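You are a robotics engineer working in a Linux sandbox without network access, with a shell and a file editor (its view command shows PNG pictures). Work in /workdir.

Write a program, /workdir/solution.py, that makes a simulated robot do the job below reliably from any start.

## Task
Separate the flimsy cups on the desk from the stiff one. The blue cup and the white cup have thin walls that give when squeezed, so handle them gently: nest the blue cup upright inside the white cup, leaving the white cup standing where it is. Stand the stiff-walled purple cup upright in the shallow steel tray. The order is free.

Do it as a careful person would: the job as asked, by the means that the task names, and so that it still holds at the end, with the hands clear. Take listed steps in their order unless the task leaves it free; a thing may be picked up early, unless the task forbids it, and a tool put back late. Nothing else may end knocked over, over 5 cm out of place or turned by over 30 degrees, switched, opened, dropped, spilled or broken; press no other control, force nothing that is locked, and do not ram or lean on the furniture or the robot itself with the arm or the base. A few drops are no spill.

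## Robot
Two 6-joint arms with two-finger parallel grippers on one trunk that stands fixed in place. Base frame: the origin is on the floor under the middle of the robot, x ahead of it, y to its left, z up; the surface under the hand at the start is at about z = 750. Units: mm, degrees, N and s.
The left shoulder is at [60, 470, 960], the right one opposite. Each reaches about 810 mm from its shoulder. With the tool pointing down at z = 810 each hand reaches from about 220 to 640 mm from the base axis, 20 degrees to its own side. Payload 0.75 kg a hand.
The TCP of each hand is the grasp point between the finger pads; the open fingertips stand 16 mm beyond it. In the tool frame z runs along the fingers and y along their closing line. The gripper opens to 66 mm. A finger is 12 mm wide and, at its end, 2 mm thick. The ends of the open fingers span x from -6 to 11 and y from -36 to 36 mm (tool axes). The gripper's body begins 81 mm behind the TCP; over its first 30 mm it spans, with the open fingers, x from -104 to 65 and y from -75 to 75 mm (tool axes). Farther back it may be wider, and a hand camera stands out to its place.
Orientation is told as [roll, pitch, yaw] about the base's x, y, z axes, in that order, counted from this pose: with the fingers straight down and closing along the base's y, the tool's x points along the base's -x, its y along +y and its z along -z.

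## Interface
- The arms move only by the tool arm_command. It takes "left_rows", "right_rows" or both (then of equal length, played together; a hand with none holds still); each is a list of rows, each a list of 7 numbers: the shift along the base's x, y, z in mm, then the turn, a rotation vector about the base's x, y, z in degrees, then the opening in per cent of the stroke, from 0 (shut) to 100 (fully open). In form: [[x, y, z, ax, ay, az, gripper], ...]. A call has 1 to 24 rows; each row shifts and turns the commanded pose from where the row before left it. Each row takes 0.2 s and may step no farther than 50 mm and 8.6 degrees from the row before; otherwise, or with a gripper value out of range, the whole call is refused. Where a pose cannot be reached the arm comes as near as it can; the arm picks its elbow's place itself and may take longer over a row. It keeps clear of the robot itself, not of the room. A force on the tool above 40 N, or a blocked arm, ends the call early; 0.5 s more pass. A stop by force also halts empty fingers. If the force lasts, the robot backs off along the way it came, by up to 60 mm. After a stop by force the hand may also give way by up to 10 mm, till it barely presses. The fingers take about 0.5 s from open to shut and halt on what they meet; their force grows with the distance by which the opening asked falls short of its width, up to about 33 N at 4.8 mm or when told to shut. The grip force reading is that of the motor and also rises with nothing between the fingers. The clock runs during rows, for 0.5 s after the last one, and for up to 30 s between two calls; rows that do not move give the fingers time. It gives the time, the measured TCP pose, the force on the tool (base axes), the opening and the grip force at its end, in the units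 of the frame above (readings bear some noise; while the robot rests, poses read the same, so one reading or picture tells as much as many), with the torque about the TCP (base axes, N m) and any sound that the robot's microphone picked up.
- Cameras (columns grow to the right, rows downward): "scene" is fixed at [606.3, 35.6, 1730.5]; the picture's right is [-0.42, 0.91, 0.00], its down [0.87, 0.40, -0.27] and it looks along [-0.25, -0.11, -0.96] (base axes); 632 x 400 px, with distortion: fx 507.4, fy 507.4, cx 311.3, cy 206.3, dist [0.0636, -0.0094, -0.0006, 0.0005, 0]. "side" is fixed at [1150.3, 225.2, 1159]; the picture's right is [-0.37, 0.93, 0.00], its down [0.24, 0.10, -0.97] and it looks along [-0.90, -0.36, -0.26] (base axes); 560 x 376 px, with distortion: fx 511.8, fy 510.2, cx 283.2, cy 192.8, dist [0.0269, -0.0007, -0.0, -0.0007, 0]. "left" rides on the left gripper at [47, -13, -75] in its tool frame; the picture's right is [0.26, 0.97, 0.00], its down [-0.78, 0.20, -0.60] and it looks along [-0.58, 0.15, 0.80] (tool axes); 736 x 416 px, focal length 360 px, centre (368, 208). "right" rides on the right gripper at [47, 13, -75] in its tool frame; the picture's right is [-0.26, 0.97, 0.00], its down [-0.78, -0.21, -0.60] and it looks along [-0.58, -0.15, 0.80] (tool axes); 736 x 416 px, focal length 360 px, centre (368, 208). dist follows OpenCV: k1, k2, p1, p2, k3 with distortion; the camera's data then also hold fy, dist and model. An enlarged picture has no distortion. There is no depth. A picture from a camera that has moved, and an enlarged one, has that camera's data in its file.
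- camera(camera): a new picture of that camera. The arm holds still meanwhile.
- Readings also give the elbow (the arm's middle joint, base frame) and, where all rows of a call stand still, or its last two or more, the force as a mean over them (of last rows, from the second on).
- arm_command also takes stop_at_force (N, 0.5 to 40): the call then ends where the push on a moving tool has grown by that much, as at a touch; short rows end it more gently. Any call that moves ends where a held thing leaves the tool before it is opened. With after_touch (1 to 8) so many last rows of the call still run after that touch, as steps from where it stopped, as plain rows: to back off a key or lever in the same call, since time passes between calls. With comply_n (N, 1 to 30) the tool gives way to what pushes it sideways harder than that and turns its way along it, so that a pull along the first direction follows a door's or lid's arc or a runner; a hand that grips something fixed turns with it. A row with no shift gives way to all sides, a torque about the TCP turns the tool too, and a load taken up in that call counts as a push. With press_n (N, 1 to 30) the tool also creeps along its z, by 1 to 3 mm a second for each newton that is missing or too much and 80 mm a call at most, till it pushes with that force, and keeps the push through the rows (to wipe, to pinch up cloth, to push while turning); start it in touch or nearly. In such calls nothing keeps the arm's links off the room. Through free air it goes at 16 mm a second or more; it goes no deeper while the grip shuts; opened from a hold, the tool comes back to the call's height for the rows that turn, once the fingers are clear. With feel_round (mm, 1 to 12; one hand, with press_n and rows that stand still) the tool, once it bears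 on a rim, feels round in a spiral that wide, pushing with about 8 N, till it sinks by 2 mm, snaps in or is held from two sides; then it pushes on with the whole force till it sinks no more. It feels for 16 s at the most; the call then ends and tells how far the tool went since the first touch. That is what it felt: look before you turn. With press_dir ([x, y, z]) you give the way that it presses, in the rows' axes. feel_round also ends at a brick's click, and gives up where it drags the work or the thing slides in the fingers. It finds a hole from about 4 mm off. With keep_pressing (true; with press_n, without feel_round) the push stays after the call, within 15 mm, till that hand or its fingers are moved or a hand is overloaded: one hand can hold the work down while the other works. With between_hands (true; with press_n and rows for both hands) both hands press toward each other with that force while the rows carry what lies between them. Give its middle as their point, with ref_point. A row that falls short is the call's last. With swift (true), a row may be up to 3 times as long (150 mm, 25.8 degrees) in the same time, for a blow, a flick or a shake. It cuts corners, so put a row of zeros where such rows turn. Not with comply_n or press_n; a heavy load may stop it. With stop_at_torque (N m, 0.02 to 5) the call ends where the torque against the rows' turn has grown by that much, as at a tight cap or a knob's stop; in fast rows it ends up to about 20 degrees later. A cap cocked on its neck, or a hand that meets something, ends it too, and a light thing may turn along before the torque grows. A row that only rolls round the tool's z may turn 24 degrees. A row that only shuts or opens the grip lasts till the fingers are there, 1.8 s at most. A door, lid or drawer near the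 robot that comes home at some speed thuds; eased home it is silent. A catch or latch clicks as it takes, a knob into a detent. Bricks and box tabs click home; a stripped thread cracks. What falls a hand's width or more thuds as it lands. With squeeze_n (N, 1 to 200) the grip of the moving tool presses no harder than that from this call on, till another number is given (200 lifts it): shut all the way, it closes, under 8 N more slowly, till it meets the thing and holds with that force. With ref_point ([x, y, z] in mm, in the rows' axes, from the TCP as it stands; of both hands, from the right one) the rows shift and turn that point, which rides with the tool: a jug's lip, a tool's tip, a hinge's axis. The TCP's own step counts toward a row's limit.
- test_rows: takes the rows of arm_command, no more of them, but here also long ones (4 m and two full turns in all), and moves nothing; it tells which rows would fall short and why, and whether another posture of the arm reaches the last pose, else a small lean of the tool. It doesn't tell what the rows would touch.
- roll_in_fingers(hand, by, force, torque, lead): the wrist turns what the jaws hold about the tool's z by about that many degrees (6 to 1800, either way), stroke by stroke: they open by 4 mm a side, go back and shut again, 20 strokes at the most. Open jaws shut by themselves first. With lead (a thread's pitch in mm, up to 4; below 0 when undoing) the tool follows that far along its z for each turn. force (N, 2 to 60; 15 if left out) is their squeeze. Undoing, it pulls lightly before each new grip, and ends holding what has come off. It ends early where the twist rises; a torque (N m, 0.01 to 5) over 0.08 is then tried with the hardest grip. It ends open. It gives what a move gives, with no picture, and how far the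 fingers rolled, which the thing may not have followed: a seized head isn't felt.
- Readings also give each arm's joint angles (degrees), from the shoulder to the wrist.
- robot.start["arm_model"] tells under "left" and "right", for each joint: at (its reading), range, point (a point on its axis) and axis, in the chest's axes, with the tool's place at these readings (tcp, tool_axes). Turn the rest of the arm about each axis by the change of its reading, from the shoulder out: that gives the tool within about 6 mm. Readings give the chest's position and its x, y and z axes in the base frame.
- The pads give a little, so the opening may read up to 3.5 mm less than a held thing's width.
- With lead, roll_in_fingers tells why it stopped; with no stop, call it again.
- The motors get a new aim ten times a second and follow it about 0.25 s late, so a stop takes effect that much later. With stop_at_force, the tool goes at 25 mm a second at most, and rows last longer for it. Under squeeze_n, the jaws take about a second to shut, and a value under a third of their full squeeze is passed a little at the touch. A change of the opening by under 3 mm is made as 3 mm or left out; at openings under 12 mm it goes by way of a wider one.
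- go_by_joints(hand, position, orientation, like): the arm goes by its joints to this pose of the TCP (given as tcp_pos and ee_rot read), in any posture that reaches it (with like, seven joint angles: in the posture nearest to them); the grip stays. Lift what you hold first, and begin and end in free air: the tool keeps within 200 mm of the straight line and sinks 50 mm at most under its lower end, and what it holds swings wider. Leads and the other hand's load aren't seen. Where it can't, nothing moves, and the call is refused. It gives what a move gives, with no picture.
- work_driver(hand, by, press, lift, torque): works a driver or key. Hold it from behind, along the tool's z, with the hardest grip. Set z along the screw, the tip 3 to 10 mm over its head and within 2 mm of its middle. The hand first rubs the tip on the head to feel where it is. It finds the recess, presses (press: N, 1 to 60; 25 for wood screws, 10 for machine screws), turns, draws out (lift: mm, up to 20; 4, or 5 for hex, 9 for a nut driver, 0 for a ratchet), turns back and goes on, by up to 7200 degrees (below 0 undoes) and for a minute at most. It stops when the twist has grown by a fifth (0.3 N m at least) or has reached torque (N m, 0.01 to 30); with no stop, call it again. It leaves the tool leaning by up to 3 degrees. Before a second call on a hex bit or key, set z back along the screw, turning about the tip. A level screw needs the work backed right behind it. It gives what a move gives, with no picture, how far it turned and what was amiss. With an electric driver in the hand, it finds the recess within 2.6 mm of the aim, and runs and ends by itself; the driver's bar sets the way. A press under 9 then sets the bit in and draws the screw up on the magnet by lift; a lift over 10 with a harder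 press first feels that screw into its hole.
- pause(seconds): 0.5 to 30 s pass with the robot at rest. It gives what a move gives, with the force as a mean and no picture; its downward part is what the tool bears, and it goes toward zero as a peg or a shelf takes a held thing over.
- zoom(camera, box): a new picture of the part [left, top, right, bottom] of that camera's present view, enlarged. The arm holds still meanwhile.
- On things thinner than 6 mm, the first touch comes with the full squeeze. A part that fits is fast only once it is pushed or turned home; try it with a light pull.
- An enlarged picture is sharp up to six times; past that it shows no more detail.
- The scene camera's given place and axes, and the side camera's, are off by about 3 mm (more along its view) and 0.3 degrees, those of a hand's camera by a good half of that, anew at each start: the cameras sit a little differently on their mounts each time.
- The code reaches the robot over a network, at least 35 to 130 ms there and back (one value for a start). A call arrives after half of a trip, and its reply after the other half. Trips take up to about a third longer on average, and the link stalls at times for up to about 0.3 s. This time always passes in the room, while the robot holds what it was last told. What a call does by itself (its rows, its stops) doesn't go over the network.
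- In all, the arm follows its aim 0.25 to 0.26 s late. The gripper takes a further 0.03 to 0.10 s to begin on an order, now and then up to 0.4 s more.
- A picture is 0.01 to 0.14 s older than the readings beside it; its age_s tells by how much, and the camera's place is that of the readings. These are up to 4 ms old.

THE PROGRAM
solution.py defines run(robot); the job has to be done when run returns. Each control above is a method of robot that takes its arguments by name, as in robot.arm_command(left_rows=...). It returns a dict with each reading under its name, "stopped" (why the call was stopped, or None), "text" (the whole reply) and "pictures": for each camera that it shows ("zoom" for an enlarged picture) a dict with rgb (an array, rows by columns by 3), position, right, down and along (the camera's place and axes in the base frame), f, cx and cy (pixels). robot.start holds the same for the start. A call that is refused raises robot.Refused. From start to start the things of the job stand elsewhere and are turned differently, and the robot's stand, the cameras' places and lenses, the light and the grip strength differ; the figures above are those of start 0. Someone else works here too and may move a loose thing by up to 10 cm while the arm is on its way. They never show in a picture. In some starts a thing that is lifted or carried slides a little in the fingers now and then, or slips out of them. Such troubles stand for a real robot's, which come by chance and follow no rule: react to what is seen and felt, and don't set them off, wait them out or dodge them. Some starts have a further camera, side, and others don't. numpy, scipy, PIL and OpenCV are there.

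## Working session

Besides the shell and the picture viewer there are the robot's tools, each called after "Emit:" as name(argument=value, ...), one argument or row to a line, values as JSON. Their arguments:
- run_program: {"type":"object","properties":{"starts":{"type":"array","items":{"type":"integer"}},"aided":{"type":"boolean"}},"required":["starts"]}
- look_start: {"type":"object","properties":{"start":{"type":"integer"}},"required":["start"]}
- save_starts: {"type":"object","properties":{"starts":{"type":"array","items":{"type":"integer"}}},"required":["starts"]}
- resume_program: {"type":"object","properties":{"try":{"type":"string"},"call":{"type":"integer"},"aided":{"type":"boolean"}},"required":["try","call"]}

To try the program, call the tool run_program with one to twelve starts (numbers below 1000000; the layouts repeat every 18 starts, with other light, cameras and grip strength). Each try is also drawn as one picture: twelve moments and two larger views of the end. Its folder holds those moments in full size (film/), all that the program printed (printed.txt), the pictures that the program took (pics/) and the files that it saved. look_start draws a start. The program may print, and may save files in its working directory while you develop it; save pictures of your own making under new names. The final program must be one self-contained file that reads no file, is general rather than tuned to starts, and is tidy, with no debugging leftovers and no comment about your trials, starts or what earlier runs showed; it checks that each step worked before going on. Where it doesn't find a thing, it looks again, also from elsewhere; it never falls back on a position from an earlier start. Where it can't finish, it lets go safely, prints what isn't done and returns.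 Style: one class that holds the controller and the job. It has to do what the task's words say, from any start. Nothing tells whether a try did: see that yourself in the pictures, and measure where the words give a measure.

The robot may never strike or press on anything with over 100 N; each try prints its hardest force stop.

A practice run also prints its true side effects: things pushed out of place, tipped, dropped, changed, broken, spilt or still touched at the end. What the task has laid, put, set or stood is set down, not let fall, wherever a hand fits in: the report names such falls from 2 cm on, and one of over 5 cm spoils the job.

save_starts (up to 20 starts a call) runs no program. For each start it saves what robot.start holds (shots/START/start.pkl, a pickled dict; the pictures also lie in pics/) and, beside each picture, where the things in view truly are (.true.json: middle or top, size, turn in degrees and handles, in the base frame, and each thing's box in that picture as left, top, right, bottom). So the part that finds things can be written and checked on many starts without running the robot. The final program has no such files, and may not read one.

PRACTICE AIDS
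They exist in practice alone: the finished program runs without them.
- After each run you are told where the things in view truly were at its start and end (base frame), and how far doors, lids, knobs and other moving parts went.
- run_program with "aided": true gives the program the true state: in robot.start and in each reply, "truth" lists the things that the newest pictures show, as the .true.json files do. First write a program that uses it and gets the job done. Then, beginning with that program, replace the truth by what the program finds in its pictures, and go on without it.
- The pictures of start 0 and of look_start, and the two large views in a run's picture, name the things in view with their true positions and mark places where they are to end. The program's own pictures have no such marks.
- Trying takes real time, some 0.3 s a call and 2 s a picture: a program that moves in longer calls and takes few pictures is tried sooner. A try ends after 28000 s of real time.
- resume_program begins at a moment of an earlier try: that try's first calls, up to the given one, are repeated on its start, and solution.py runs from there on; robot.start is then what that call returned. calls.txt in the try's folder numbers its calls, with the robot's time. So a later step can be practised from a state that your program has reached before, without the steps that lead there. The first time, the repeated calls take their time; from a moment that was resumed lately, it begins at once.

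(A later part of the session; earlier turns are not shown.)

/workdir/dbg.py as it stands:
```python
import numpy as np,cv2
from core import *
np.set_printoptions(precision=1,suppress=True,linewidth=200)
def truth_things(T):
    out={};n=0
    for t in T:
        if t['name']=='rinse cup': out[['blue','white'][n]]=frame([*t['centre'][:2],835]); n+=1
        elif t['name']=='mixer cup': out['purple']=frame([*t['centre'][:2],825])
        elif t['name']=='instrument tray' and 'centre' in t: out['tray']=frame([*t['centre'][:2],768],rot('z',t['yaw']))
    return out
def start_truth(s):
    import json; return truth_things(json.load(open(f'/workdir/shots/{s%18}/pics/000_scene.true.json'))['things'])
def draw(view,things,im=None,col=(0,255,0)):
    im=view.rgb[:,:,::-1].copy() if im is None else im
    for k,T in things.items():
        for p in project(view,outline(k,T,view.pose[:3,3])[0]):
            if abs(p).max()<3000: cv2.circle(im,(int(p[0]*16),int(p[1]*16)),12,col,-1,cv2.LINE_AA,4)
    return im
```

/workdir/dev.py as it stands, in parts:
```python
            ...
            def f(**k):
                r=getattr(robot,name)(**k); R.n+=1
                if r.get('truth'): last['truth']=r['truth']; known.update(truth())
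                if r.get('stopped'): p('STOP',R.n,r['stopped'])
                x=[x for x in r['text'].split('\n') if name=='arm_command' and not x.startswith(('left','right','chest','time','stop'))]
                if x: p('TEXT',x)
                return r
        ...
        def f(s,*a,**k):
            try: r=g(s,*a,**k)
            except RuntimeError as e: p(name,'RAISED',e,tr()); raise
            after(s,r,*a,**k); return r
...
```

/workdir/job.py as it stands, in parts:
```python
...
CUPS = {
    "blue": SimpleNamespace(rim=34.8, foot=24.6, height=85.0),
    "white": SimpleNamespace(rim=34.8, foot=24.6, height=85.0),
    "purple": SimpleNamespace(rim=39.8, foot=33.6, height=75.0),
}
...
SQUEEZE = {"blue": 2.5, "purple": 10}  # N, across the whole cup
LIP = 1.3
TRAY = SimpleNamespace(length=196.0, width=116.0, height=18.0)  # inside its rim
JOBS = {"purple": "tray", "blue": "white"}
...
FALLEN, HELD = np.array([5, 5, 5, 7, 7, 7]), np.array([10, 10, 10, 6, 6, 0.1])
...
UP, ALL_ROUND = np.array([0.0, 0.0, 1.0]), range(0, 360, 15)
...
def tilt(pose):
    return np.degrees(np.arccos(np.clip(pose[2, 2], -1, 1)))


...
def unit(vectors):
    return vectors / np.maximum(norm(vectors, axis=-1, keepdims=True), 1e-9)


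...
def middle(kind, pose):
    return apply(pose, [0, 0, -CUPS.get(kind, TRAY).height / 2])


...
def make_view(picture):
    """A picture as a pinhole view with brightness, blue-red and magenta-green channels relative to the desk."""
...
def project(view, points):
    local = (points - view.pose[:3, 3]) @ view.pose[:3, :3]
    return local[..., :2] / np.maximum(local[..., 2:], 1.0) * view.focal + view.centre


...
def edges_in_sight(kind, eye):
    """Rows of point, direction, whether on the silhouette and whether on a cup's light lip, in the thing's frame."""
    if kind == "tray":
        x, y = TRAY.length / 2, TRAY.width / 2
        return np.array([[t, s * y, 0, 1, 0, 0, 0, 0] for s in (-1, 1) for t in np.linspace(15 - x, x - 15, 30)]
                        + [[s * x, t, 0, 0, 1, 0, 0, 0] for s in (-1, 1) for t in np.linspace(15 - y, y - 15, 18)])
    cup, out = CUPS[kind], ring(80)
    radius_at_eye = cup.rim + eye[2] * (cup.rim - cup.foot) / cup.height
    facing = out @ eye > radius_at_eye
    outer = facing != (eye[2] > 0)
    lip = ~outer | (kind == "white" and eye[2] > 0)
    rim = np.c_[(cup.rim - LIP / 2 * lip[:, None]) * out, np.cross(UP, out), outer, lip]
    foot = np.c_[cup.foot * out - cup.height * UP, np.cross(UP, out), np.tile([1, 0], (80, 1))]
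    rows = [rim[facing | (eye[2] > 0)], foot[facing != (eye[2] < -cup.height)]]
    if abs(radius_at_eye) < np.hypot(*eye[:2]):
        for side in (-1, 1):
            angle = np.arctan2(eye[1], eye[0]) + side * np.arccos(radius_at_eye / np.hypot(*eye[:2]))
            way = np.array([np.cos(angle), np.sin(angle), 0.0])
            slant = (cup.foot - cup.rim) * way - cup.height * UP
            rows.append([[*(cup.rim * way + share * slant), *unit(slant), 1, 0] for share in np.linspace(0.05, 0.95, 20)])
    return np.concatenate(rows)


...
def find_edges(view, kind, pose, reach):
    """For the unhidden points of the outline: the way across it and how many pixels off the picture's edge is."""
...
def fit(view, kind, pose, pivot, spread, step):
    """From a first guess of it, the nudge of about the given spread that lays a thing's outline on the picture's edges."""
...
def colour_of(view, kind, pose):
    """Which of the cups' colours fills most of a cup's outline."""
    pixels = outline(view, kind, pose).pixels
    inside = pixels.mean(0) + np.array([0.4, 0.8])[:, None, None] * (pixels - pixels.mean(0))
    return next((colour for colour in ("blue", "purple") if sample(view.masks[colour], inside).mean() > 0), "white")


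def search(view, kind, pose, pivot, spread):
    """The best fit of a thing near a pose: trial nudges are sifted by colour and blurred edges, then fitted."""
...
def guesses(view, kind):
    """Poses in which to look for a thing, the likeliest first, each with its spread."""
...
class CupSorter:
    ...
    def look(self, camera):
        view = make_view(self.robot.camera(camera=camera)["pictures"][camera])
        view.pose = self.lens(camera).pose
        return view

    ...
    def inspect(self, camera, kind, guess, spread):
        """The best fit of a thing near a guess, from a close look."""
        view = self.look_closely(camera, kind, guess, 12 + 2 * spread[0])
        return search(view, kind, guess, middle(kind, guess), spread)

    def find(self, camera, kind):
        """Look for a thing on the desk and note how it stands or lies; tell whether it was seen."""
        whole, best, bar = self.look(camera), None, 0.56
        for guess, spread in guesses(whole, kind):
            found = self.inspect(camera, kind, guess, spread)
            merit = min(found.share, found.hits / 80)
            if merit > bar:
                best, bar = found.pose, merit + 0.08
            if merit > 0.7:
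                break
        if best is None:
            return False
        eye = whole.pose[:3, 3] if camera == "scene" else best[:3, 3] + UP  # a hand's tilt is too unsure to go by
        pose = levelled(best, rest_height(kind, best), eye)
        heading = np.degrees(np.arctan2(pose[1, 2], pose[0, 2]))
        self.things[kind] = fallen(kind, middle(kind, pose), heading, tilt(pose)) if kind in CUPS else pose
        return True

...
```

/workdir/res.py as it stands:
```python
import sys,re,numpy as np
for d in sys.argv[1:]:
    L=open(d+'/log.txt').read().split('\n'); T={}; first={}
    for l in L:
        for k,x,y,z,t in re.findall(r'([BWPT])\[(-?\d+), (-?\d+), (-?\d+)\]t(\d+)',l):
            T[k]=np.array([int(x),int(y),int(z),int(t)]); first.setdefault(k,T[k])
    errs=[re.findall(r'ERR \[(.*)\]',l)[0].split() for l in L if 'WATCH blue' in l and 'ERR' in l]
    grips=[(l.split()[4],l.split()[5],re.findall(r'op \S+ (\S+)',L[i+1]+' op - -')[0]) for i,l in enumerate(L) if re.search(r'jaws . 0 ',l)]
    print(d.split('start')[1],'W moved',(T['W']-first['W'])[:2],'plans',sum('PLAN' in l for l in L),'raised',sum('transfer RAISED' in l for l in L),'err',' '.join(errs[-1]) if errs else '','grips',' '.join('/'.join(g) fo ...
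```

```bash
cd /workdir && cat > t5.py <<'E'
import pickle,cv2,sys,time,glob
from job import *
import job
np.set_printoptions(precision=2,suppress=True,linewidth=200)
R=[]
for d in sorted(glob.glob('runs/0[23]*/log.pkl')):
    if int(d[5:8])<23: continue
    try: rec=pickle.load(open(d,'rb'))
    except Exception: continue
    for i,r in enumerate(rec):
        if r['kind']=='purple' and r['vpose'][2,3]>1500 and r['spread'][3]<0.5 and tilt(r['pose'])<5 and 'purple' in r['truth'] and r['truth']['purple']['tilt']<3 and norm(middle('purple',r['found'])[:2]-r['truth']['purple']['centre'][:2])<20 and r['truth']['purple']['centre'][2]<795:
            pic=dict(r['pic']); pic['rgb']=cv2.imdecode(pic['rgb'],1); v=make_view(pic); v.pose=r['vpose']; R.append((v,r,r['truth']['purple']['centre'][2]>790))
print(len(R),sum(x[2] for x in R))
for rim,foot in ((39.8,33.6),(39.5,33.6),(39.2,33.6),(39.5,33.2),(39.5,34)):
    CUPS['purple'].rim,CUPS['purple'].foot=rim,foot
    F=[fit(v,'purple',r['found'],r['pivot'],r['spread'],np.zeros(6)) for v,r,t in R]
    s=np.array([f.share for f in F]); t=np.array([x[2] for x in R]); z=np.array([middle('purple',f.pose)[2]-x[1]['truth']['purple']['centre'][2] for f,x in zip(F,R)])
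    print(rim,foot,'desk',np.percentile(s[~t],[0,10,50]),z[~t].mean().round(1),'tray',np.sort(s[t])[:8],np.median(s[t]).round(2),z[t].mean().round(1))
E
python t5.py
```

```text
165 107
39.8 33.6 desk [0.77 0.8  0.86] -1.0 tray [0.48 0.53 0.55 0.65 0.67 0.67 0.69 0.72] 0.81 -3.3
39.5 33.6 desk [0.83 0.86 0.91] 3.5 tray [0.55 0.59 0.59 0.69 0.74 0.74 0.75 0.75] 0.81 2.1
39.2 33.6 desk [0.78 0.88 0.92] 7.6 tray [0.55 0.58 0.59 0.72 0.73 0.74 0.74 0.75] 0.8 7.4
39.5 33.2 desk [0.78 0.8  0.86] 5.5 tray [0.49 0.56 0.57 0.68 0.71 0.71 0.72 0.72] 0.8 2.7
39.5 34 desk [0.78 0.88 0.93] 1.3 tray [0.56 0.58 0.61 0.71 0.72 0.72 0.75 0.75] 0.8 1.1
```

```bash
cd /workdir && cat t4.py; echo ------; cat fs.py; echo -----; cat st.py; ls shots | wc -l
```

```text
from job import *
from dbg import start_truth
import time,job_v2
np.set_printoptions(precision=0,suppress=True,linewidth=200)
for s in range(18):
    T=start_truth(s); o=''
    for k,b in JOBS.items():
        seat=frame([*T[b][:2,3],DESK+SEAT[b]+CUPS[k].height]); t=time.time()
        p=plan_carry(k,pinches,T[k],seat,{a:b for a,b in T.items() if a!=k}); t=time.time()-t
        q=job_v2.plan_carry(k,T[k][:3,3],seat[:3,3],T)
        o+=f" | {k[0]} old {q.hand[0]}{q.side:+d} {180-tilt(q.grip):.0f} c{q.cost:.0f} new {p.hand[0]}{p.hold.side:+d} {180-tilt(p.grip):.0f} c{p.cost:.0f} {joint_angles(p.hand,p.start@p.grip).astype(int)[2:]} {joint_angles(p.hand,p.end@p.grip).astype(int)[2:]}"
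        T[k]=seat
    print(s,o)
print(t)
------
import sys,re,numpy as np
S={}
for d in sys.argv[1:]:
    L=open(d+'/log.txt').read().split('\n'); c=[]
    for l in L:
        m=re.search(r' f(\d+) c\d+ (\w+) step.* hits (\d+) share (\S+)',l)
        if m: c.append((m[2],float(m[4]),int(m[3]),m[1]))
        m=re.search(r'find scene (\w+) (\w+)',l)
        if m:
            c=[x for x in c if x[0]==m[1]]
            if c: b=max(c,key=lambda x:x[1]); S.setdefault((m[1],m[2]),[]).append((round(min(b[1],b[2]/80),2),b[1],d[5:].replace('start','')+':'+b[3]))
        if m or 'swing' in l: c=[]
for k,v in sorted(S.items()):
    v.sort(reverse=k[1]=='False'); print(k,len(v),' '.join('%.2f/%.2f@%s'%x for x in v[:6]))
-----
import pickle,glob,sys,numpy as np
np.set_printoptions(linewidth=200)
S={}
for d in sys.argv[1:]:
    R=pickle.load(open(d+'/log.pkl','rb')); n={}
    for i,r in enumerate(R):
        k=r['kind']; sp=r['spread']; key=None
        if sp[0]==4 and sp[3]==0.05: key='post' if R[i-1]['spread'][5]>0.1 else ('above' if R[i-1]['spread'][5]==0.1 else 'in')
        if sp[5]<=0.1: key='watch'
        if abs(sp[0]-2.44)<0.05: key='third'
        if sp[0]==4 and sp[3]==1.5: key='second'
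        if key: S.setdefault((k,key),[]).append((round(float(r['share']),2),d[5:].replace('start','')+':%d'%i))
for k,v in S.items(): v.sort(); print(k,len(v),'med',v[len(v)//2][0],' '.join('%.2f@%s'%x for x in v[:5]))
158
```

```bash
cd /workdir && python - <<'E'
s=open('job.py').read()
old=s[s.index("            slant = (cup.foot - cup.rim) * way"):s.index("    return np.concatenate(rows)")]
new='''            slant = (cup.foot - cup.rim) * way - cup.height * UP
            count = min(int(norm(np.cross(slant, unit(eye - cup.rim * way))) / 2.5), 20)
            rows += [[[*(cup.rim * way + share * slant), *unit(slant), 1, 0]] for share in np.linspace(0.05, 0.95, count)]
'''
s=s.replace(old,new).replace("rim=39.8, foot=33.6","rim=39.6, foot=34.0")
open('job.py','w').write(s)
E
cat > t5.py <<'E'
import pickle,cv2,sys,time,glob
from job import *
import job,job_v4
np.set_printoptions(precision=2,suppress=True,linewidth=200)
O=[]
for d in sorted(glob.glob('runs/0[23]*/log.pkl')):
    if int(d[5:8])<23: continue
    try: rec=pickle.load(open(d,'rb'))
    except Exception: continue
    for i,r in enumerate(rec):
        k=r['kind']
        if k in CUPS and r['vpose'][2,3]>1500 and r['spread'][5]>1 and k in r['truth'] and r['truth'][k]['centre'][2]<812:
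            t=r['truth'][k]
            pic=dict(r['pic']); pic['rgb']=cv2.imdecode(pic['rgb'],1); v=make_view(pic); v.pose=r['vpose']; m=[]
            for J in (job_v4,job):
                f=J.fit(v,k,r['found'],middle(k,r['found']),r['spread'],np.zeros(6)); m.append(min(f.share,f.hits/80)*(colour_of(v,k,f.pose)==k))
            ok=norm(middle(k,f.pose)[:2]-t['centre'][:2])<18 and abs(tilt(f.pose)-t['tilt'])<12
            O.append((k,ok,tilt(r['pose'])<5,*m,d[5:-8].replace('start','')+':%d'%i,round(tilt(f.pose)),t['tilt']))
pickle.dump(O,open('O.pkl','wb'))
for k in CUPS:
  for ok in (1,0):
    for st in (1,0):
        v=sorted([o for o in O if o[:3]==(k,ok,st)],key=lambda o:o[4],reverse=not ok)
        if v: print(k,'true' if ok else 'false','stand' if st else 'fallen',len(v),' '.join('%.2f>%.2f@%s(%d/%d)'%o[3:] for o in v[:5]))
E
time python t5.py
```

```text
blue true stand 86 0.81>0.74@033_404:76(0/0) 0.85>0.80@033_404:56(0/0) 0.86>0.83@023_300:22(0/0) 0.86>0.84@023_300:2(0/0) 0.85>0.84@031_209:2(0/0)
blue true fallen 46 0.73>0.73@031_205:14(82/84) 0.73>0.73@031_205:66(82/84) 0.74>0.74@031_205:84(84/84) 0.77>0.77@031_205:48(83/84) 0.77>0.77@031_205:57(82/84)
blue false stand 165 0.53>0.30@029_306:99(0/180) 0.52>0.29@029_306:44(0/180) 0.52>0.29@029_306:55(0/180) 0.52>0.29@029_306:66(0/180) 0.52>0.29@029_306:77(0/180)
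blue false fallen 100 0.47>0.47@029_306:115(122/180) 0.46>0.46@029_306:51(47/180) 0.45>0.45@029_306:62(47/180) 0.44>0.44@032_205:14(66/84) 0.44>0.44@029_306:95(47/180)
white true stand 144 0.00>0.00@023_304:40(0/0) 0.00>0.00@023_307:41(0/0) 0.00>0.00@023_310:58(0/0) 0.00>0.00@029_310:45(0/0) 0.00>0.00@030_201:105(0/0)
white false stand 120 0.41>0.36@033_402:69(0/0) 0.30>0.34@032_205:79(0/0) 0.36>0.34@033_404:51(0/0) 0.33>0.33@033_404:98(0/0) 0.26>0.33@023_55555:40(0/0)
purple true stand 165 0.81>0.41@032_212:73(0/0) 0.81>0.46@032_212:51(0/0) 0.54>0.52@037_406:83(0/0) 0.85>0.56@029_306:24(0/0) 0.86>0.57@029_306:96(0/0)
purple true fallen 10 0.64>0.62@037_406:52(3/0) 0.78>0.73@033_401:54(2/0) 0.80>0.77@037_406:58(3/0) 0.79>0.80@037_406:87(4/0) 0.81>0.81@023_300:27(1/0)
purple false stand 17 0.35>0.28@032_212:19(0/180) 0.18>0.22@023_300:43(0/0) 0.15>0.20@032_212:27(0/87) 0.21>0.19@032_212:26(0/87) 0.14>0.15@031_212:17(0/86)
purple false fallen 16 0.71>0.65@037_406:33(20/0) 0.68>0.60@037_406:86(20/0) 0.68>0.59@037_406:51(20/0) 0.33>0.36@033_401:53(180/0) 0.25>0.26@037_406:53(78/0)
real	0m49.708s
user	0m49.583s
sys	0m0.268s
```

```bash
cd /workdir && cat > t6.py <<'E'
import pickle,cv2,sys,time,glob
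from job import *
import job,job_v4
np.set_printoptions(precision=2,suppress=True,linewidth=200)
ims=[]
for a in sys.argv[1:]:
    d,i=a.split(':'); r=pickle.load(open('runs/'+d.replace('_','_start')+'/log.pkl','rb'))[int(i)]; k=r['kind']
    pic=dict(r['pic']); pic['rgb']=cv2.imdecode(pic['rgb'],1); v=make_view(pic); v.pose=r['vpose']
    g=search(v,k,r['pose'],r['pivot'],r['spread'])
    f=fit(v,k,r['found'],middle(k,r['found']),r['spread'],np.zeros(6)); print(a,f.step,f.hits,f.share,'search',g.hits,g.share)
    im=pic['rgb'][:,:,::-1].copy(); P,N,M,W=find_edges(v,k,f.pose,2)
    for q,m,w in zip(project(v,P),M,W): cv2.circle(im,(int(q[0]*16),int(q[1]*16)),16,(0,255,0) if abs(m)<1.2 and w>0.5 else (0,0,255),-1,cv2.LINE_AA,4)
    ims.append(cv2.resize(im[20:380,136:496],None,fx=1.3,fy=1.3))
cv2.imwrite('m1.png',np.hstack(ims))
E
python t6.py 032_212:73 037_406:83 029_306:24
```

```text
032_212:73 [-3.06 -1.21 -4.76  0.02  0.03  0.07] 51.821278176270425 0.4145702254101634 search 102.23972002541026 0.8114263494080179
037_406:83 [-0.93 -0.46 -4.58 -0.01 -0.01  0.  ] 64.40326231966417 0.5236037586964566 search 61.371184791748725 0.498952721884136
029_306:24 [-0.86 -0.23 -1.29 -0.02  0.02 -0.02] 71.71545681854089 0.5646886363664637 search 94.9792624215285 0.7478682080435315
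```

View /workdir/m1.png

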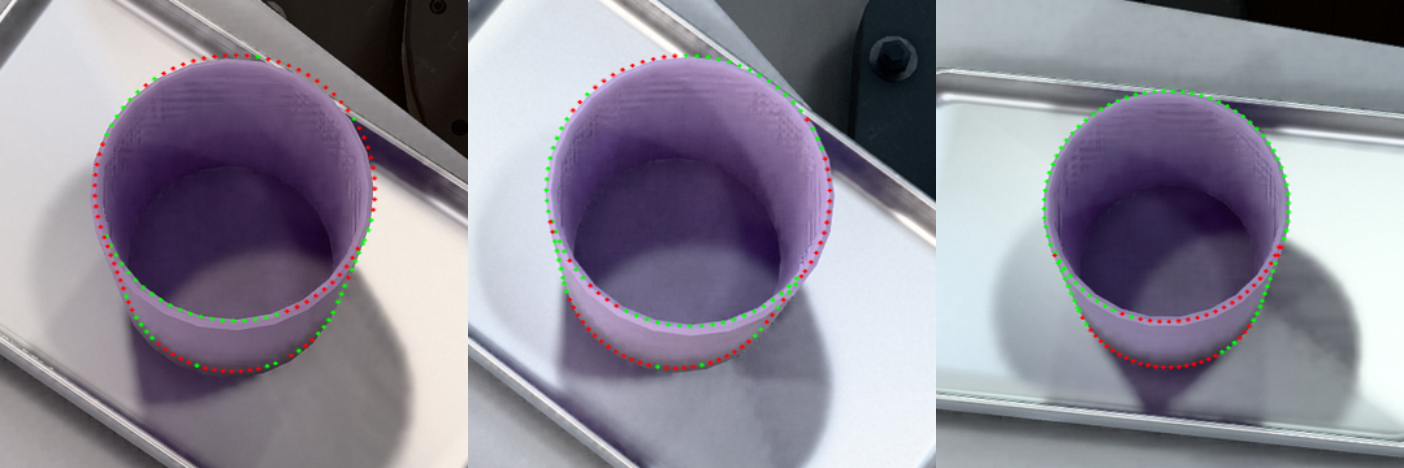

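```bash
cd /workdir && python - <<'E'
s=open('job.py').read()
s=s.replace("rim=34.8, foot=24.6, height=85.0)","rim=34.8, lip=34.15, foot=24.6, height=85.0)").replace("rim=39.6, foot=34.0","rim=39.6, lip=38.0, foot=34.0")
s=s.replace("LIP = 1.3\n","").replace("(cup.rim - LIP / 2 * lip[:, None]) * out","np.where(lip, cup.lip, cup.rim)[:, None] * out")
open('job.py','w').write(s)
E
grep -n LIP job.py; cat > t7.py <<'E'
import pickle,cv2,sys,time,glob
from job import *
import job
np.set_printoptions(precision=2,suppress=True,linewidth=200)
R=[];rng=np.random.default_rng(0)
for d in sorted(glob.glob('runs/0[23]*/log.pkl')):
    if int(d[5:8]) not in(23,33,37): continue
    for i,r in enumerate(pickle.load(open(d,'rb'))):
        if r['kind']=='purple' and r['share']>0.45 and tilt(r['pose'])<8 and 'purple' in r['truth']:
            g='tray' if r['vpose'][2,3]>1500 and 790<r['truth']['purple']['centre'][2]<795 else 'scene' if r['vpose'][2,3]>1500 else 'near' if norm(r['vpose'][:3,3]-r['found'][:3,3])<230 else 'far'
            if rng.random()>{'tray':1,'scene':.5,'near':.6,'far':.3}[g]: continue
            pic=dict(r['pic']); pic['rgb']=cv2.imdecode(pic['rgb'],1); v=make_view(pic); v.pose=r['vpose']; R.append((v,r,g))
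G=np.array([x[2] for x in R]); print({g:(G==g).sum() for g in set(G)})
for rim,lip,foot in ((39.8,39.15,33.6),(39.6,38.6,34),(39.6,38.2,34),(39.6,37.8,34),(39.8,38.4,34),(39.8,38.4,33.6),(39.8,38.1,33.6),(39.8,38.1,33.2)):
    c=CUPS['purple']; c.rim,c.lip,c.foot=rim,lip,foot
    s=np.array([fit(v,'purple',r['found'],r['pivot'],r['spread'],np.zeros(6)).share for v,r,t in R])
    print(rim,lip,foot,*[(g,np.percentile(s[G==g],[0,10,50]).round(2).tolist()) for g in('tray','scene','near','far')])
E
python t7.py
```

```text
{np.str_('scene'): np.int64(42), np.str_('tray'): np.int64(59), np.str_('far'): np.int64(25), np.str_('near'): np.int64(37)}
39.8 39.15 33.6 ('tray', [0.54, 0.66, 0.76]) ('scene', [0.58, 0.7, 0.87]) ('near', [0.67, 0.73, 0.81]) ('far', [0.73, 0.75, 0.88])
39.6 38.6 34 ('tray', [0.53, 0.65, 0.77]) ('scene', [0.6, 0.71, 0.92]) ('near', [0.71, 0.74, 0.82]) ('far', [0.7, 0.8, 0.94])
39.6 38.2 34 ('tray', [0.57, 0.63, 0.74]) ('scene', [0.57, 0.68, 0.89]) ('near', [0.75, 0.79, 0.88]) ('far', [0.77, 0.8, 0.94])
39.6 37.8 34 ('tray', [0.53, 0.59, 0.68]) ('scene', [0.52, 0.7, 0.86]) ('near', [0.85, 0.88, 0.94]) ('far', [0.78, 0.82, 0.95])
39.8 38.4 34 ('tray', [0.56, 0.67, 0.76]) ('scene', [0.6, 0.68, 0.91]) ('near', [0.72, 0.81, 0.9]) ('far', [0.77, 0.82, 0.94])
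39.8 38.4 33.6 ('tray', [0.56, 0.71, 0.77]) ('scene', [0.6, 0.68, 0.92]) ('near', [0.75, 0.82, 0.89]) ('far', [0.79, 0.81, 0.94])
39.8 38.1 33.6 ('tray', [0.61, 0.65, 0.74]) ('scene', [0.6, 0.65, 0.9]) ('near', [0.81, 0.87, 0.94]) ('far', [0.81, 0.83, 0.94])
39.8 38.1 33.2 ('tray', [0.63, 0.69, 0.75]) ('scene', [0.57, 0.67, 0.89]) ('near', [0.8, 0.84, 0.92]) ('far', [0.76, 0.82, 0.91])
```

```bash
cd /workdir && python - <<'E'
s=open('job.py').read()
s=s.replace("rim=39.6, lip=38.0, foot=34.0","rim=39.8, lip=38.2, foot=33.5")
old=s[s.index("        whole, best, bar = self.look(camera)"):s.index("            if merit > bar:")]
new='''        whole, best, bar = self.look(camera), None, 0.46 if kind in JOBS else 0.55
        for guess, spread in guesses(whole, kind):
            found = self.inspect(camera, kind, guess, spread)
            merit = min(found.share, found.hits / 80) - 0.12 * (spread is FALLEN)  # a freer pose fits more easily
'''
s=s.replace(old,new)
open('job.py','w').write(s)
E
cat > t8.py <<'E'
import pickle,cv2,sys,time,glob
from job import *
import job,job_v4
S={}
for d in sorted(glob.glob('runs/0[23]*/log.pkl')):
    if int(d[5:8]) not in(23,33,37,30): continue
    for i,r in enumerate(pickle.load(open(d,'rb'))):
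        k=r['kind']
        if k in CUPS and r['share']>0.5:
            pic=dict(r['pic']); pic['rgb']=cv2.imdecode(pic['rgb'],1); v=make_view(pic); v.pose=r['vpose']; v.hidden_below=r.get('hidden',0)
            g='scene' if r['vpose'][2,3]>1500 else 'near' if norm(r['vpose'][:3,3]-r['found'][:3,3])<230 else 'far'
            f,o=(J.fit(v,k,r['found'],r['pivot'],r['spread'],np.zeros(6)) for J in(job,job_v4))
            S.setdefault((k,g,bool(v.hidden_below>0)),[]).append((f.share,o.share,f.hits,d[5:-8].replace('start','')+':%d'%i))
for k,v in sorted(S.items()): v.sort(); print(k,len(v),'minhits %d'%min(x[2] for x in v),' '.join('%.2f(%.2f)h%d@%s'%x for x in v[:4]))
E
python t8.py
```

```text
('blue', 'far', False) 113 minhits 29 0.72(0.72)h29@023_306:4 0.72(0.72)h29@023_306:6 0.76(0.76)h71@033_402:4 0.77(0.77)h72@033_402:5
('blue', 'far', True) 79 minhits 48 0.61(0.61)h48@033_400:57 0.72(0.72)h85@033_402:59 0.73(0.73)h80@023_304:33 0.74(0.74)h86@033_402:57
('blue', 'near', False) 100 minhits 39 0.72(0.71)h50@023_308:30 0.80(0.80)h77@030_201:76 0.81(0.84)h53@023_301:31 0.82(0.82)h81@030_201:75
('blue', 'scene', False) 79 minhits 29 0.72(0.72)h29@033_403:33 0.74(0.74)h31@033_403:35 0.74(0.74)h31@033_403:37 0.74(0.81)h72@033_404:76
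('blue', 'scene', True) 94 minhits 21 0.53(0.53)h21@023_307:38 0.53(0.51)h37@023_302:37 0.54(0.62)h21@023_303:38 0.57(0.57)h23@023_308:33
('purple', 'far', False) 129 minhits 25 0.52(0.54)h25@023_300:47 0.77(0.75)h117@030_201:29 0.77(0.80)h111@037_404:56 0.78(0.81)h112@037_404:30
('purple', 'near', False) 70 minhits 36 0.77(0.64)h66@023_300:10 0.77(0.69)h77@033_405:12 0.79(0.69)h81@033_402:11 0.80(0.64)h77@033_400:21
('purple', 'scene', False) 166 minhits 21 0.52(0.68)h45@037_406:51 0.53(0.69)h47@037_406:86 0.53(0.55)h21@037_406:19 0.57(0.57)h23@037_407:25
('white', 'far', False) 143 minhits 23 0.51(0.51)h65@023_304:32 0.52(0.52)h69@037_406:80 0.52(0.52)h62@037_404:47 0.55(0.55)h61@033_402:65
('white', 'scene', False) 69 minhits 69 0.76(0.89)h75@030_201:7 0.77(0.88)h69@030_201:62 0.79(0.78)h76@030_201:44 0.79(0.80)h77@030_201:19
```

```bash
cd /workdir && sed -e "s/if k in CUPS and r\['share'\]>0.5:/if k=='blue' and r.get('hidden',0)>0 and r['spread'][5]==3 and r['spread'][3]==0.1:/; s/not in(23,33,37,30)/<23/; s/v\[:4\]/v[:12]/" t8.py > t9.py && python t9.py; sed -i "s/^MODE=.*/MODE=None/" prelude.py
```

```text
('blue', 'scene', True) 33 minhits 20 0.24(0.24)h20@037_406:27 0.24(0.24)h20@037_406:45 0.24(0.24)h20@037_406:59 0.24(0.26)h20@037_406:34 0.86(0.88)h72@023_310:60 0.89(0.87)h74@037_406:81 0.90(0.89)h75@029_310:47 0.91(0.88)h74@031_209:70 0.91(0.91)h79@023_305:44 0.91(0.88)h80@023_303:44 0.92(0.90)h70@023_307:44 0.93(0.93)h77@033_403:61
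```

Emit:
run_program(
  starts=[306,55555,402,401],
  aided=true,
)

```text
start 306: the program ran to its end; ended at 119 s after 109 calls; force stops 0; side effects: none; picture: runs/038_start306/film.png
truly, at the start (base frame, mm): rinse cup middle [615.0, -190.0, 793.0], turned -94.0 degrees; rinse cup middle [660.0, -66.0, 793.0], turned -11.0 degrees; mixer cup middle [506.0, 150.0, 788.0], turned -122.0 degrees; instrument tray top [376.0, -67.0, 753.0], turned 92.0 degrees; instrument tray middle [376.0, -67.0, 759.0], turned 92.0 degrees
truly, at the end (base frame, mm): rinse cup middle [660.0, -67.0, 826.0], turned -165.0 degrees; rinse cup middle [660.0, -66.0, 793.0], turned -12.0 degrees; mixer cup middle [380.0, -67.0, 792.0], turned -103.0 degrees; instrument tray top [376.0, -67.0, 753.0], turned 92.0 degrees; treatment plan sheet middle [532.0, -451.0, 750.0], its own corners [[398.0, -573.0, 750.0], [602.0, -618.0, 751.0], [667.0, -329.0, 751.0], [462.0, -283.0, 750.0]], 100% lying open
truly, parts that move: desk phone zero key slides from 0 (shut) to 2 (open) mm: -0 at the start, -0 to -0 on the way, -0 at the end; desk phone nine key slides from 0 (shut) to 2 (open) mm: -0 at the start, -0 to -0 on the way, -0 at the end; cove light switch turns from -9 (shut) to 9 (open) degrees: 9 at the start, 9 to 9 on the way, 9 at the end

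start 55555: the program ran to its end; ended at 116 s after 106 calls; force stops 0; side effects: none; picture: runs/038_start55555/film.png
truly, at the start (base frame, mm): rinse cup middle [445.0, -240.0, 793.0], turned -2.0 degrees; rinse cup middle [626.0, -52.0, 793.0], turned -147.0 degrees; mixer cup middle [561.0, 153.0, 788.0], turned -143.0 degrees; instrument tray top [361.0, 49.0, 753.0], turned 165.0 degrees; instrument tray middle [361.0, 49.0, 759.0], turned 165.0 degrees
truly, at the end (base frame, mm): rinse cup middle [627.0, -50.0, 826.0], turned -72.0 degrees; rinse cup middle [627.0, -50.0, 793.0], turned -146.0 degrees; mixer cup middle [360.0, 49.0, 792.0], turned 172.0 degrees; instrument tray top [361.0, 49.0, 753.0], turned 165.0 degrees; sweet jar middle [589.0, 624.0, 936.0], turned -88.0 degrees
truly, parts that move: desk phone zero key slides from 0 (shut) to 2 (open) mm: -0 at the start, -0 to -0 on the way, -0 at the end; desk phone nine key slides from 0 (shut) to 2 (open) mm: -0 at the start, -0 to -0 on the way, -0 at the end; cove light switch turns from -9 (shut) to 9 (open) degrees: 9 at the start, 9 to 9 on the way, 9 at the end

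start 402: the program ran to its end; ended at 122 s after 107 calls; force stops 0; side effects: none; picture: runs/038_start402/film.png
truly, at the start (base frame, mm): rinse cup middle [673.0, -156.0, 793.0], turned 163.0 degrees; rinse cup middle [519.0, -176.0, 793.0], turned -83.0 degrees; mixer cup middle [514.0, 263.0, 788.0], turned -102.0 degrees; instrument tray top [357.0, 90.0, 753.0], turned -76.0 degrees; instrument tray middle [357.0, 90.0, 759.0], turned -76.0 degrees; safety glasses middle [531.0, -721.0, 770.0], turned 114.0 degrees
truly, at the end (base frame, mm): rinse cup middle [519.0, -177.0, 826.0], turned -159.0 degrees; rinse cup middle [519.0, -176.0, 793.0], turned -83.0 degrees; mixer cup middle [366.0, 92.0, 792.0], turned -119.0 degrees; instrument tray top [357.0, 90.0, 753.0], turned -76.0 degrees
truly, parts that move: desk phone zero key slides from 0 (shut) to 2 (open) mm: -0 at the start, -0 to -0 on the way, -0 at the end; desk phone nine key slides from 0 (shut) to 2 (open) mm: -0 at the start, -0 to -0 on the way, -0 at the end

start 401: the program ran to its end; ended at 123 s after 111 calls; force stops 0; side effects: none; picture: runs/038_start401/film.png
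truly, at the start (base frame, mm): rinse cup middle [609.0, -150.0, 793.0], turned 35.0 degrees; rinse cup middle [716.0, -148.0, 793.0], turned -15.0 degrees; mixer cup middle [655.0, 247.0, 788.0], turned 6.0 degrees; instrument tray top [572.0, 7.0, 753.0], turned -21.0 degrees; safety glasses middle [535.0, -705.0, 770.0], turned 115.0 degrees
truly, at the end (base frame, mm): rinse cup middle [716.0, -148.0, 826.0], turned -15.0 degrees; rinse cup middle [716.0, -148.0, 793.0], turned -15.0 degrees; mixer cup middle [574.0, 9.0, 792.0], turned 17.0 degrees; instrument tray top [572.0, 7.0, 753.0], turned -21.0 degrees; sweet jar middle [571.0, 653.0, 936.0], turned -85.0 degrees
truly, parts that move: desk phone zero key slides from 0 (shut) to 2 (open) mm: -0 at the start, -0 to -0 on the way, -0 at the end; desk phone nine key slides from 0 (shut) to 2 (open) mm: -0 at the start, -0 to -0 on the way, -0 at the end; cove light switch turns from -9 (shut) to 9 (open) degrees: 9 at the start, 9 to 9 on the way, 9 at the end; wall spot switch turns from -9 (shut) to 9 (open) degrees: 9 at the start, 9 to 9 on the way, 9 at the end; shelf light switch turns from -9 (shut) to 9 (open) degrees: 9 at the start, 9 to 9 on the way, 9 at the end
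```

```bash
cd /workdir && python res.py runs/038*; grep -E "PLAN|jaws|WATCH|move|swing" runs/038_start402/log.txt | sed -n 8,48p | sed 's/  */ /g' | cut -c1-190
```

```text
306 W moved [0 0] plans 2 raised 0 err 0.5 0.2 0.4 grips 4.8/10.0/7.4
401 W moved [0 0] plans 2 raised 0 err 0.1 0.3 0.4 grips 5.5/10.8/12.0
402 W moved [0 0] plans 2 raised 0 err -0.2 -0.4 0.8 grips 4.9/10.8/10.6
55555 W moved [1 2] plans 2 raised 0 err 0.2 -0.5 0.6 grips 6.8/24.4/23.8
 27.7 move c27 l [518.1 303.5 853.9] err [ 0.4 0.3 -0.4] q [-20 30 88 -1 52 -3] op 25.9 0.0 
 30.9 move c30 l [518.1 303.6 821.9] err [ 0.4 -1.1 -1.2] q [-21 33 90 -1 47 -3] op 25.9 0.1 
 33.4 jaws l 0 2.1 20.5 P[521, 259, 789]t2y-89 
 35.0 move c32 l [518.3 303. 862.3] err [-1.8 0.8 -2.1] q [-21 29 88 0 53 -4] op 2.1 20.2 P[519, 260, 829]t1y-89 
 38.6 move c33 l [388.5 120.8 862.3] err [ 0.9 -1.4 1.6] q [-46 28 89 -3 54 3] op 1.8 19.7 P[374, 85, 827]t2y-119 
 38.6 WATCH purple [370.7 87.7 832.9] 1.8 grip [-8.1 35.1 -5.7] true [17. -5. 68.] ERR [-7.8 -4.1 5.9]
 41.4 move c37 l [380.6 127.4 845.3] err [ 2.5 -0.9 2.5] q [-47 29 91 -2 51 3] op 1.8 19.3 P[367, 94, 810]t1y-119 
 41.4 WATCH purple [364.1 96. 816.6] 0.5 grip [-8. 34.9 -6.1] true [10. 4. 51.] ERR [-7.4 -4.8 6.6]
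 44.2 move c40 l [380.6 127.1 828.9] err [-1.6 0.5 0.8] q [-47 30 93 -2 49 3] op 1.8 19.9 P[363, 95, 792]t1y-119 
 44.2 WATCH purple [359.5 97.3 798.8] 0.6 grip [-7.8 34.8 -6.3] true [ 6. 5. 33.] ERR [-8. -4.5 6.8]
 46.9 move c44 l [380.6 127. 822.7] err [ 1.1 -2. 6.5] q [-47 30 93 -1 48 2] op 1.8 20.3 P[365, 93, 792]t0y-119 
 48.3 jaws l 25 16.8 0.0 P[366, 92, 792]t0y-119 
 49.9 move c46 l [381. 125.9 854.2] err [ -2.8 3.4 -11.6] q [-47 29 92 0 52 1] op 16.8 0.0 
 51.3 swing c47 l [378.2 129.4 940. ] err [ 2.3 -0.4 -0.7] q [-47 22 83 1 68 -1] op 16.8 0.0 
 55.2 swing c48 l [ 271.8 392.9 1093.8] err [ 0.6 1.1 13.5] q [-20 -26 106 0 98 0] op 65.8 0.0 
 59.9 swing c49 r [ 271.8 -392.9 1093.8] err [0. 1.7 7.5] q [ 20 -26 107 0 97 0] op 66.1 0.0 
 59.9 PLAN blue white right side 1 lean 40 cost 27 [ 670.1 -151.2 792.5] [ 0. -0. 1.] -> [ 515.5 -172.5 825.5] [0. 0. 1.]
 66.7 swing c58 l [ 298.9 -34. 1047.6] err [ -3.1 0.9 -12.6] q [-70 24 66 15 68 -32] op 65.8 0.0 
 73.2 swing c63 r [ 595.8 -192.7 947.4] err [ 0.4 -8.1 -15.6] q [27 28 83 -5 30 17] op 66.1 0.1 
 74.4 move c64 r [ 595.8 -192.7 897.4] err [ 0.3 1. -3.3] q [28 32 86 -6 23 18] op 66.1 0.1 
 76.4 move c66 r [ 627.2 -180.4 876.2] err [-1. -0.7 -3.9] q [26 40 75 -1 26 16] op 66.1 0.0 
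 79.4 move c69 r [ 680.1 -180.9 866.9] err [ 0.8 0.1 -0.7] q [24 51 55 3 34 11] op 25.9 0.0 
 84.6 move c74 r [ 680.1 -180.9 834.9] err [-0. 0.3 0.3] q [24 54 57 2 30 12] op 25.9 0.1 
 87.5 jaws r 0 4.9 10.8 B[676, -154, 793]t1y158 
 90.1 move c76 r [ 680.4 -181.4 942.2] err [-0.3 1.5 -1.5] q [24 47 48 2 46 12] op 4.9 10.6 B[675, -153, 899]t0y158 
 94.1 move c78 r [ 543. -187.4 942.2] err [ 1.1 -0.3 7.3] q [ 19 26 84 44 48 -60] op 4.9 10.9 B[522, -173, 907]t2y-159 
 94.1 WATCH blue [ 518.7 -168.9 907.9] 1.9 grip [ -2.3 -31.5 -0.9] true [ 3. 3. 114.] ERR [0.3 0.6 1.3]
 99.0 move c84 r [ 541.6 -190.2 927.1] err [ 0.8 -0.4 -0.1] q [ 19 27 86 43 46 -60] op 4.9 10.5 B[520, -176, 885]t0y-159 
 99.0 WATCH blue [ 516.8 -172.9 885.6] 0.2 grip [ -2.3 -31.3 -1.1] true [ 1. 0. 92.] ERR [ 0.3 -0.4 1.1]
 101.6 move c87 r [ 541.4 -190.1 910.9] err [2.3 0.4 1.6] q [ 19 29 87 45 44 -63] op 4.9 10.8 B[522, -175, 870]t1y-159 
 101.6 WATCH blue [ 518.2 -171.9 870.4] 0.7 grip [ -2.4 -31.4 -0.7] true [ 3. 1. 77.] ERR [-0.2 -0.4 0.8]
 104.8 move c91 r [ 541.5 -190.2 883.3] err [ 0.9 -0. 1.3] q [ 19 31 88 48 42 -67] op 4.9 11.2 B[520, -176, 842]t0y-159 
 106.4 move c92 r [ 541.5 -190.2 868.3] err [-0.6 -0.8 0.6] q [ 19 33 89 50 40 -69] op 4.9 10.5 B[519, -177, 826]t0y-159 
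 107.8 jaws r 25 16.8 0.1 
 109.4 move c94 r [ 541. -190.3 899.8] err [-3.3 -1.1 -3.9] q [ 19 30 89 48 43 -65] op 16.8 0.0 
 110.7 swing c95 r [ 537.7 -191.4 940. ] err [ 1.1 -0.3 0.6] q [ 19 26 85 42 48 -58] op 16.8 0.1 
 114.7 swing c96 l [ 271.8 392.9 1093.8] err [ 1.3 -0. 10.3] q [-20 -25 106 0 98 0] op 65.8 0.1 
 118.7 swing c97 r [ 271.8 -392.9 1093.8] err [-0.8 -0.9 13.6] q [ 21 -26 106 -1 98 0] op 66.1 0.0 
```

```bash
cd /workdir && sed -n 1,52p runs/038_start402/log.txt | sed 's/  */ /g' | cut -c1-170; grep -A12 "jaws r 0" runs/038_start55555/log.txt | sed 's/  */ /g' | cut -c1-170
```

```text
 3.8 swing c4 l [ 271.8 392.9 1093.8] err [-0.7 -0.5 7.5] q [-19 -25 106 -1 98 0] op 66.1 0.1 B[673, -156, 793]t0y163 W[519, -176, 793]t0y-83 P[514, 263, 788]t0y-102 
 8.4 swing c5 r [ 271.8 -392.9 1093.8] err [-0.7 0.4 5. ] q [ 21 -25 107 -1 98 1] op 66.1 0.0 
 8.4 f00 c7 white step [-13.9 -2.5 3. -0. 0. -0. ] hits 92 share 0.87 mid [ 516.1 -172.5 795.5] tilt 0.0 
 8.4 find scene white True (array([ 515.5, -172.5, 792.5]), 0)
 8.4 f01 c9 tray step [ 5.5 4.6 4.5 0. -0. 0.3] hits 74 share 0.77 mid [363. 95.7 763.5] tilt 0.0 
 8.4 find scene tray True (array([361.5, 96.8, 759. ]), 0)
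 8.4 f02 c11 blue step [ 5.2 -1.3 2.8 0. 0. -0. ] hits 80 share 1.00 mid [ 670.2 -151.3 795.3] tilt 0.0 
 8.4 find scene blue True (array([ 670.1, -151.2, 792.5]), 0)
 8.4 f03 c13 purple step [-0.8 -4. 7. 0. 0. -0. ] hits 131 share 0.96 mid [509.2 266. 794.5] tilt 0.0 
 8.4 find scene purple True (array([507.8, 269. , 787.5]), 0)
 8.4 PLAN purple tray left side -1 lean 11 cost 6 [507.8 269. 787.5] [ 0. -0. 1.] -> [361.5 96.8 790.5] [0. 0. 1.]
 16.1 swing c14 r [173.7 -24.4 982.7] err [ 2.1 -5.4 -13.4] q [ 84 9 100 -25 55 55] op 66.1 0.1 T[357, 90, 759]t0y-76 
 16.1 f04 c15 blue step [12.6 -4.3 -3.1 -0.5 1.9 -2.5] hits 71 share 0.78 mid [ 670.8 -181.9 771.8] tilt 1.9 
 16.1 cal r ('blue', 1.0) True [-2.4 0.5 0.4 1.5 -0.3 -0.4 -1.5 -0.2 -0.5]
 16.1 f05 c16 blue step [ 0.2 -0. 1.6 0.1 0.1 0. ] hits 73 share 0.79 mid [ 669.9 -150.9 793. ] tilt 0.1 
 16.1 cal r ('blue', 0.35) True [-2.4 0.7 0.2 1.6 -0.2 -0.4 -1.7 -0.2 -0.3]
 16.1 f06 c17 purple step [-3.6 -2.9 4.3 0.1 -0.1 -0.1] hits 105 share 0.95 mid [504.7 266.2 793.1] tilt 0.2 
 16.1 cal r ('purple', 0.35) True [-2.4 -0.6 -0.2 1.7 -0.2 0. -1.9 -0.5 -0.3]
 16.1 f07 c18 white step [-3.1 0.8 -1.9 -0. -0.4 0. ] hits 141 share 0.90 mid [ 513.8 -171.9 793.4] tilt 0.3 
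 16.1 cal r ('white', 0.35) True [-1.8 -1. 0.4 1.6 -0.3 -0. -1.6 -0.5 -0.7]
 16.1 f08 c19 tray step [-11.3 -6.2 1.3 0.1 0.1 0.2] hits 95 share 0.99 mid [348.9 92.2 760.1] tilt 0.2 
 16.1 cal r ('tray', 0.35) True [-1.4 -0.2 0.7 1.1 -0.3 -0.2 -1.3 -0.6 -1.2]
 16.1 f09 c20 tray step [-9. -3.8 1.7 0. 0. -0.1] hits 95 share 1.00 mid [352.5 93. 760.7] tilt 0.1 
 21.6 swing c21 l [470.4 301.8 961.7] err [ -5.7 2.6 -10.8] q [-21 12 96 -4 63 -6] op 66.1 0.1 
 23.1 move c22 l [470.4 301.8 911.7] err [-1.6 -0.3 2.1] q [-21 14 100 -4 55 -6] op 66.1 0.0 
 23.1 f10 c23 purple step [ 10. -12.9 -3.4 3.3 -1.3 -2.1] hits 114 share 0.90 mid [520.9 263.4 784.4] tilt 3.6 
 23.1 cal l ('purple', 1.0) True [-7.6 6.1 -0.1 1.7 -1.1 1.2 -3.8 -0.1 -0.1]
 25.0 move c24 l [487.7 294.8 876.4] err [-2.4 -0.3 -3.4] q [-23 24 95 -1 51 -6] op 66.1 0.0 
 25.0 f11 c25 purple step [ 0.9 0.1 1.7 -0.2 0.4 0.1] hits 89 share 0.84 mid [507.7 268.6 788.8] tilt 0.4 
 25.0 cal l ('purple', 0.5) True [-8.6 6.2 -0.1 1.6 -1. 1.3 -3.3 -0.5 -0.5]
 27.7 move c27 l [518.1 303.5 853.9] err [ 0.4 0.3 -0.4] q [-20 30 88 -1 52 -3] op 25.9 0.0 
 27.7 f12 c28 purple step [-0.5 -1.2 -0.4 0.5 -0.4 -0.2] hits 49 share 0.96 mid [508. 268.7 787.1] tilt 0.6 
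 27.7 cal l ('purple', 0.3) True [-8.6 6.5 -0.1 1.7 -1. 1.3 -3.8 -0.4 0.2]
 30.9 move c30 l [518.1 303.6 821.9] err [ 0.4 -1.1 -1.2] q [-21 33 90 -1 47 -3] op 25.9 0.1 
 33.4 jaws l 0 2.1 20.5 P[521, 259, 789]t2y-89 
 35.0 move c32 l [518.3 303. 862.3] err [-1.8 0.8 -2.1] q [-21 29 88 0 53 -4] op 2.1 20.2 P[519, 260, 829]t1y-89 
 38.6 move c33 l [388.5 120.8 862.3] err [ 0.9 -1.4 1.6] q [-46 28 89 -3 54 3] op 1.8 19.7 P[374, 85, 827]t2y-119 
 38.6 f13 c34 tray step [-2.1 -0.3 2.4 0. 0. -0.1] hits 79 share 0.82 mid [359.4 96.5 761.4] tilt 0.0 
 38.6 f14 c35 purple step [14.5 -4.5 -0.6 -1.8 -0.9 0. ] hits 146 share 0.98 mid [376.7 90.7 829.3] tilt 1.9 
 38.6 f15 c36 purple step [-6.9 -2.7 3.3 0.3 -0.7 0. ] hits 68 share 1.00 mid [369.8 88. 832.5] tilt 1.9 
 38.6 WATCH purple [370.7 87.7 832.9] 1.8 grip [-8.1 35.1 -5.7] true [17. -5. 68.] ERR [-7.8 -4.1 5.9]
 41.4 move c37 l [380.6 127.4 845.3] err [ 2.5 -0.9 2.5] q [-47 29 91 -2 51 3] op 1.8 19.3 P[367, 94, 810]t1y-119 
 41.4 f16 c38 purple step [ 5.5 3. -3. -0.2 0.4 -0. ] hits 133 share 0.94 mid [369.7 98.7 813. ] tilt 0.6 
 41.4 f17 c39 purple step [-6.5 -2.4 3. 0.5 -0.7 0. ] hits 64 share 1.00 mid [363.2 96.3 816. ] tilt 0.9 
 41.4 WATCH purple [364.1 96. 816.6] 0.5 grip [-8. 34.9 -6.1] true [10. 4. 51.] ERR [-7.4 -4.8 6.6]
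 44.2 move c40 l [380.6 127.1 828.9] err [-1.6 0.5 0.8] q [-47 30 93 -2 49 3] op 1.8 19.9 P[363, 95, 792]t1y-119 
 44.2 f18 c41 purple step [ 5.1 2.9 -3.4 -0.4 0.7 -0. ] hits 112 share 0.81 mid [365. 100.1 794.9] tilt 0.7 
 44.2 f19 c42 purple step [-6.4 -2.2 2.7 0.6 -1. 0. ] hits 60 share 0.83 mid [358.6 97.9 797.6] tilt 0.5 
 44.2 WATCH purple [359.5 97.3 798.8] 0.6 grip [-7.8 34.8 -6.3] true [ 6. 5. 33.] ERR [-8. -4.5 6.8]
 44.2 f20 c43 tray step [-2.5 -1.6 2.5 0. 0. -0.1] hits 82 share 0.85 mid [359.1 95.2 761.5] tilt 0.0 
 46.9 move c44 l [380.6 127. 822.7] err [ 1.1 -2. 6.5] q [-47 30 93 -1 48 2] op 1.8 20.3 P[365, 93, 792]t0y-119 
 48.3 jaws l 25 16.8 0.0 P[366, 92, 792]t0y-119 
 79.2 jaws r 0 6.8 24.4 B[444, -242, 793]t1y1 
 81.8 move c73 r [ 475.7 -243. 942.7] err [0.5 1. 2.5] q [ 10 19 99 57 63 -93] op 6.5 23.8 B[444, -240, 905]t1y2 
 87.0 move c75 r [633.5 -80.6 942.7] err [ 0. -0.8 -0.3] q [ 35 45 53 -14 39 35] op 5.7 9.3 B[630, -55, 897]t5y-72 
 87.0 f32 c76 white step [-1.4 1.2 2.6 -0. -0. -0. ] hits 87 share 0.69 mid [623. -49.4 795.1] tilt 0.0 
 87.0 f33 c77 blue step [ 4.1 -1.9 -1.6 0.4 -4.9 -0. ] hits 98 share 0.86 mid [628.6 -53.2 897.7] tilt 4.9 B[631, -55, 897]t5y-72 
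 87.0 f34 c78 blue step [ 1. -1.1 -0.3 -0.4 -0.8 -0. ] hits 25 share 0.00 mid [629.6 -54.2 897.4] tilt 5.6 
 87.0 WATCH blue [628.6 -53.2 897.7] 4.9 grip [ 1.2 -29.1 1.8] true [ 5. -3. 104.] ERR [-0.8 0.4 1.2]
 90.4 move c80 r [633.1 -78.4 929.8] err [0.8 0.3 0.4] q [35 49 46 -8 46 31] op 5.7 10.0 B[627, -51, 885]t1y-72 
 90.4 f35 c81 blue step [ 0.3 -0.1 -0.8 0.3 -0.2 -0. ] hits 89 share 0.90 mid [625.6 -50.1 885.1] tilt 0.5 
 90.4 f36 c82 blue step [ 0.1 -0.1 -0.2 0.2 0.3 0. ] hits 21 share 0.53 mid [625.7 -50.2 884.9] tilt 0.6 
 90.4 WATCH blue [625.8 -50.3 885. ] 0.5 grip [ 1. -28.6 2.9] true [ 1. 1. 92.] ERR [ 0.4 -0.8 0.5]
 92.8 move c83 r [632.8 -77.9 914.9] err [-0.9 0.2 0.1] q [35 50 48 -9 44 32] op 5.7 9.6 B[625, -52, 869]t0y-72 
 92.8 f37 c84 blue step [-0.3 -0. -0.2 -0. 0. -0. ] hits 80 share 0.90 mid [623.3 -50.5 869.4] tilt 0.2 
```

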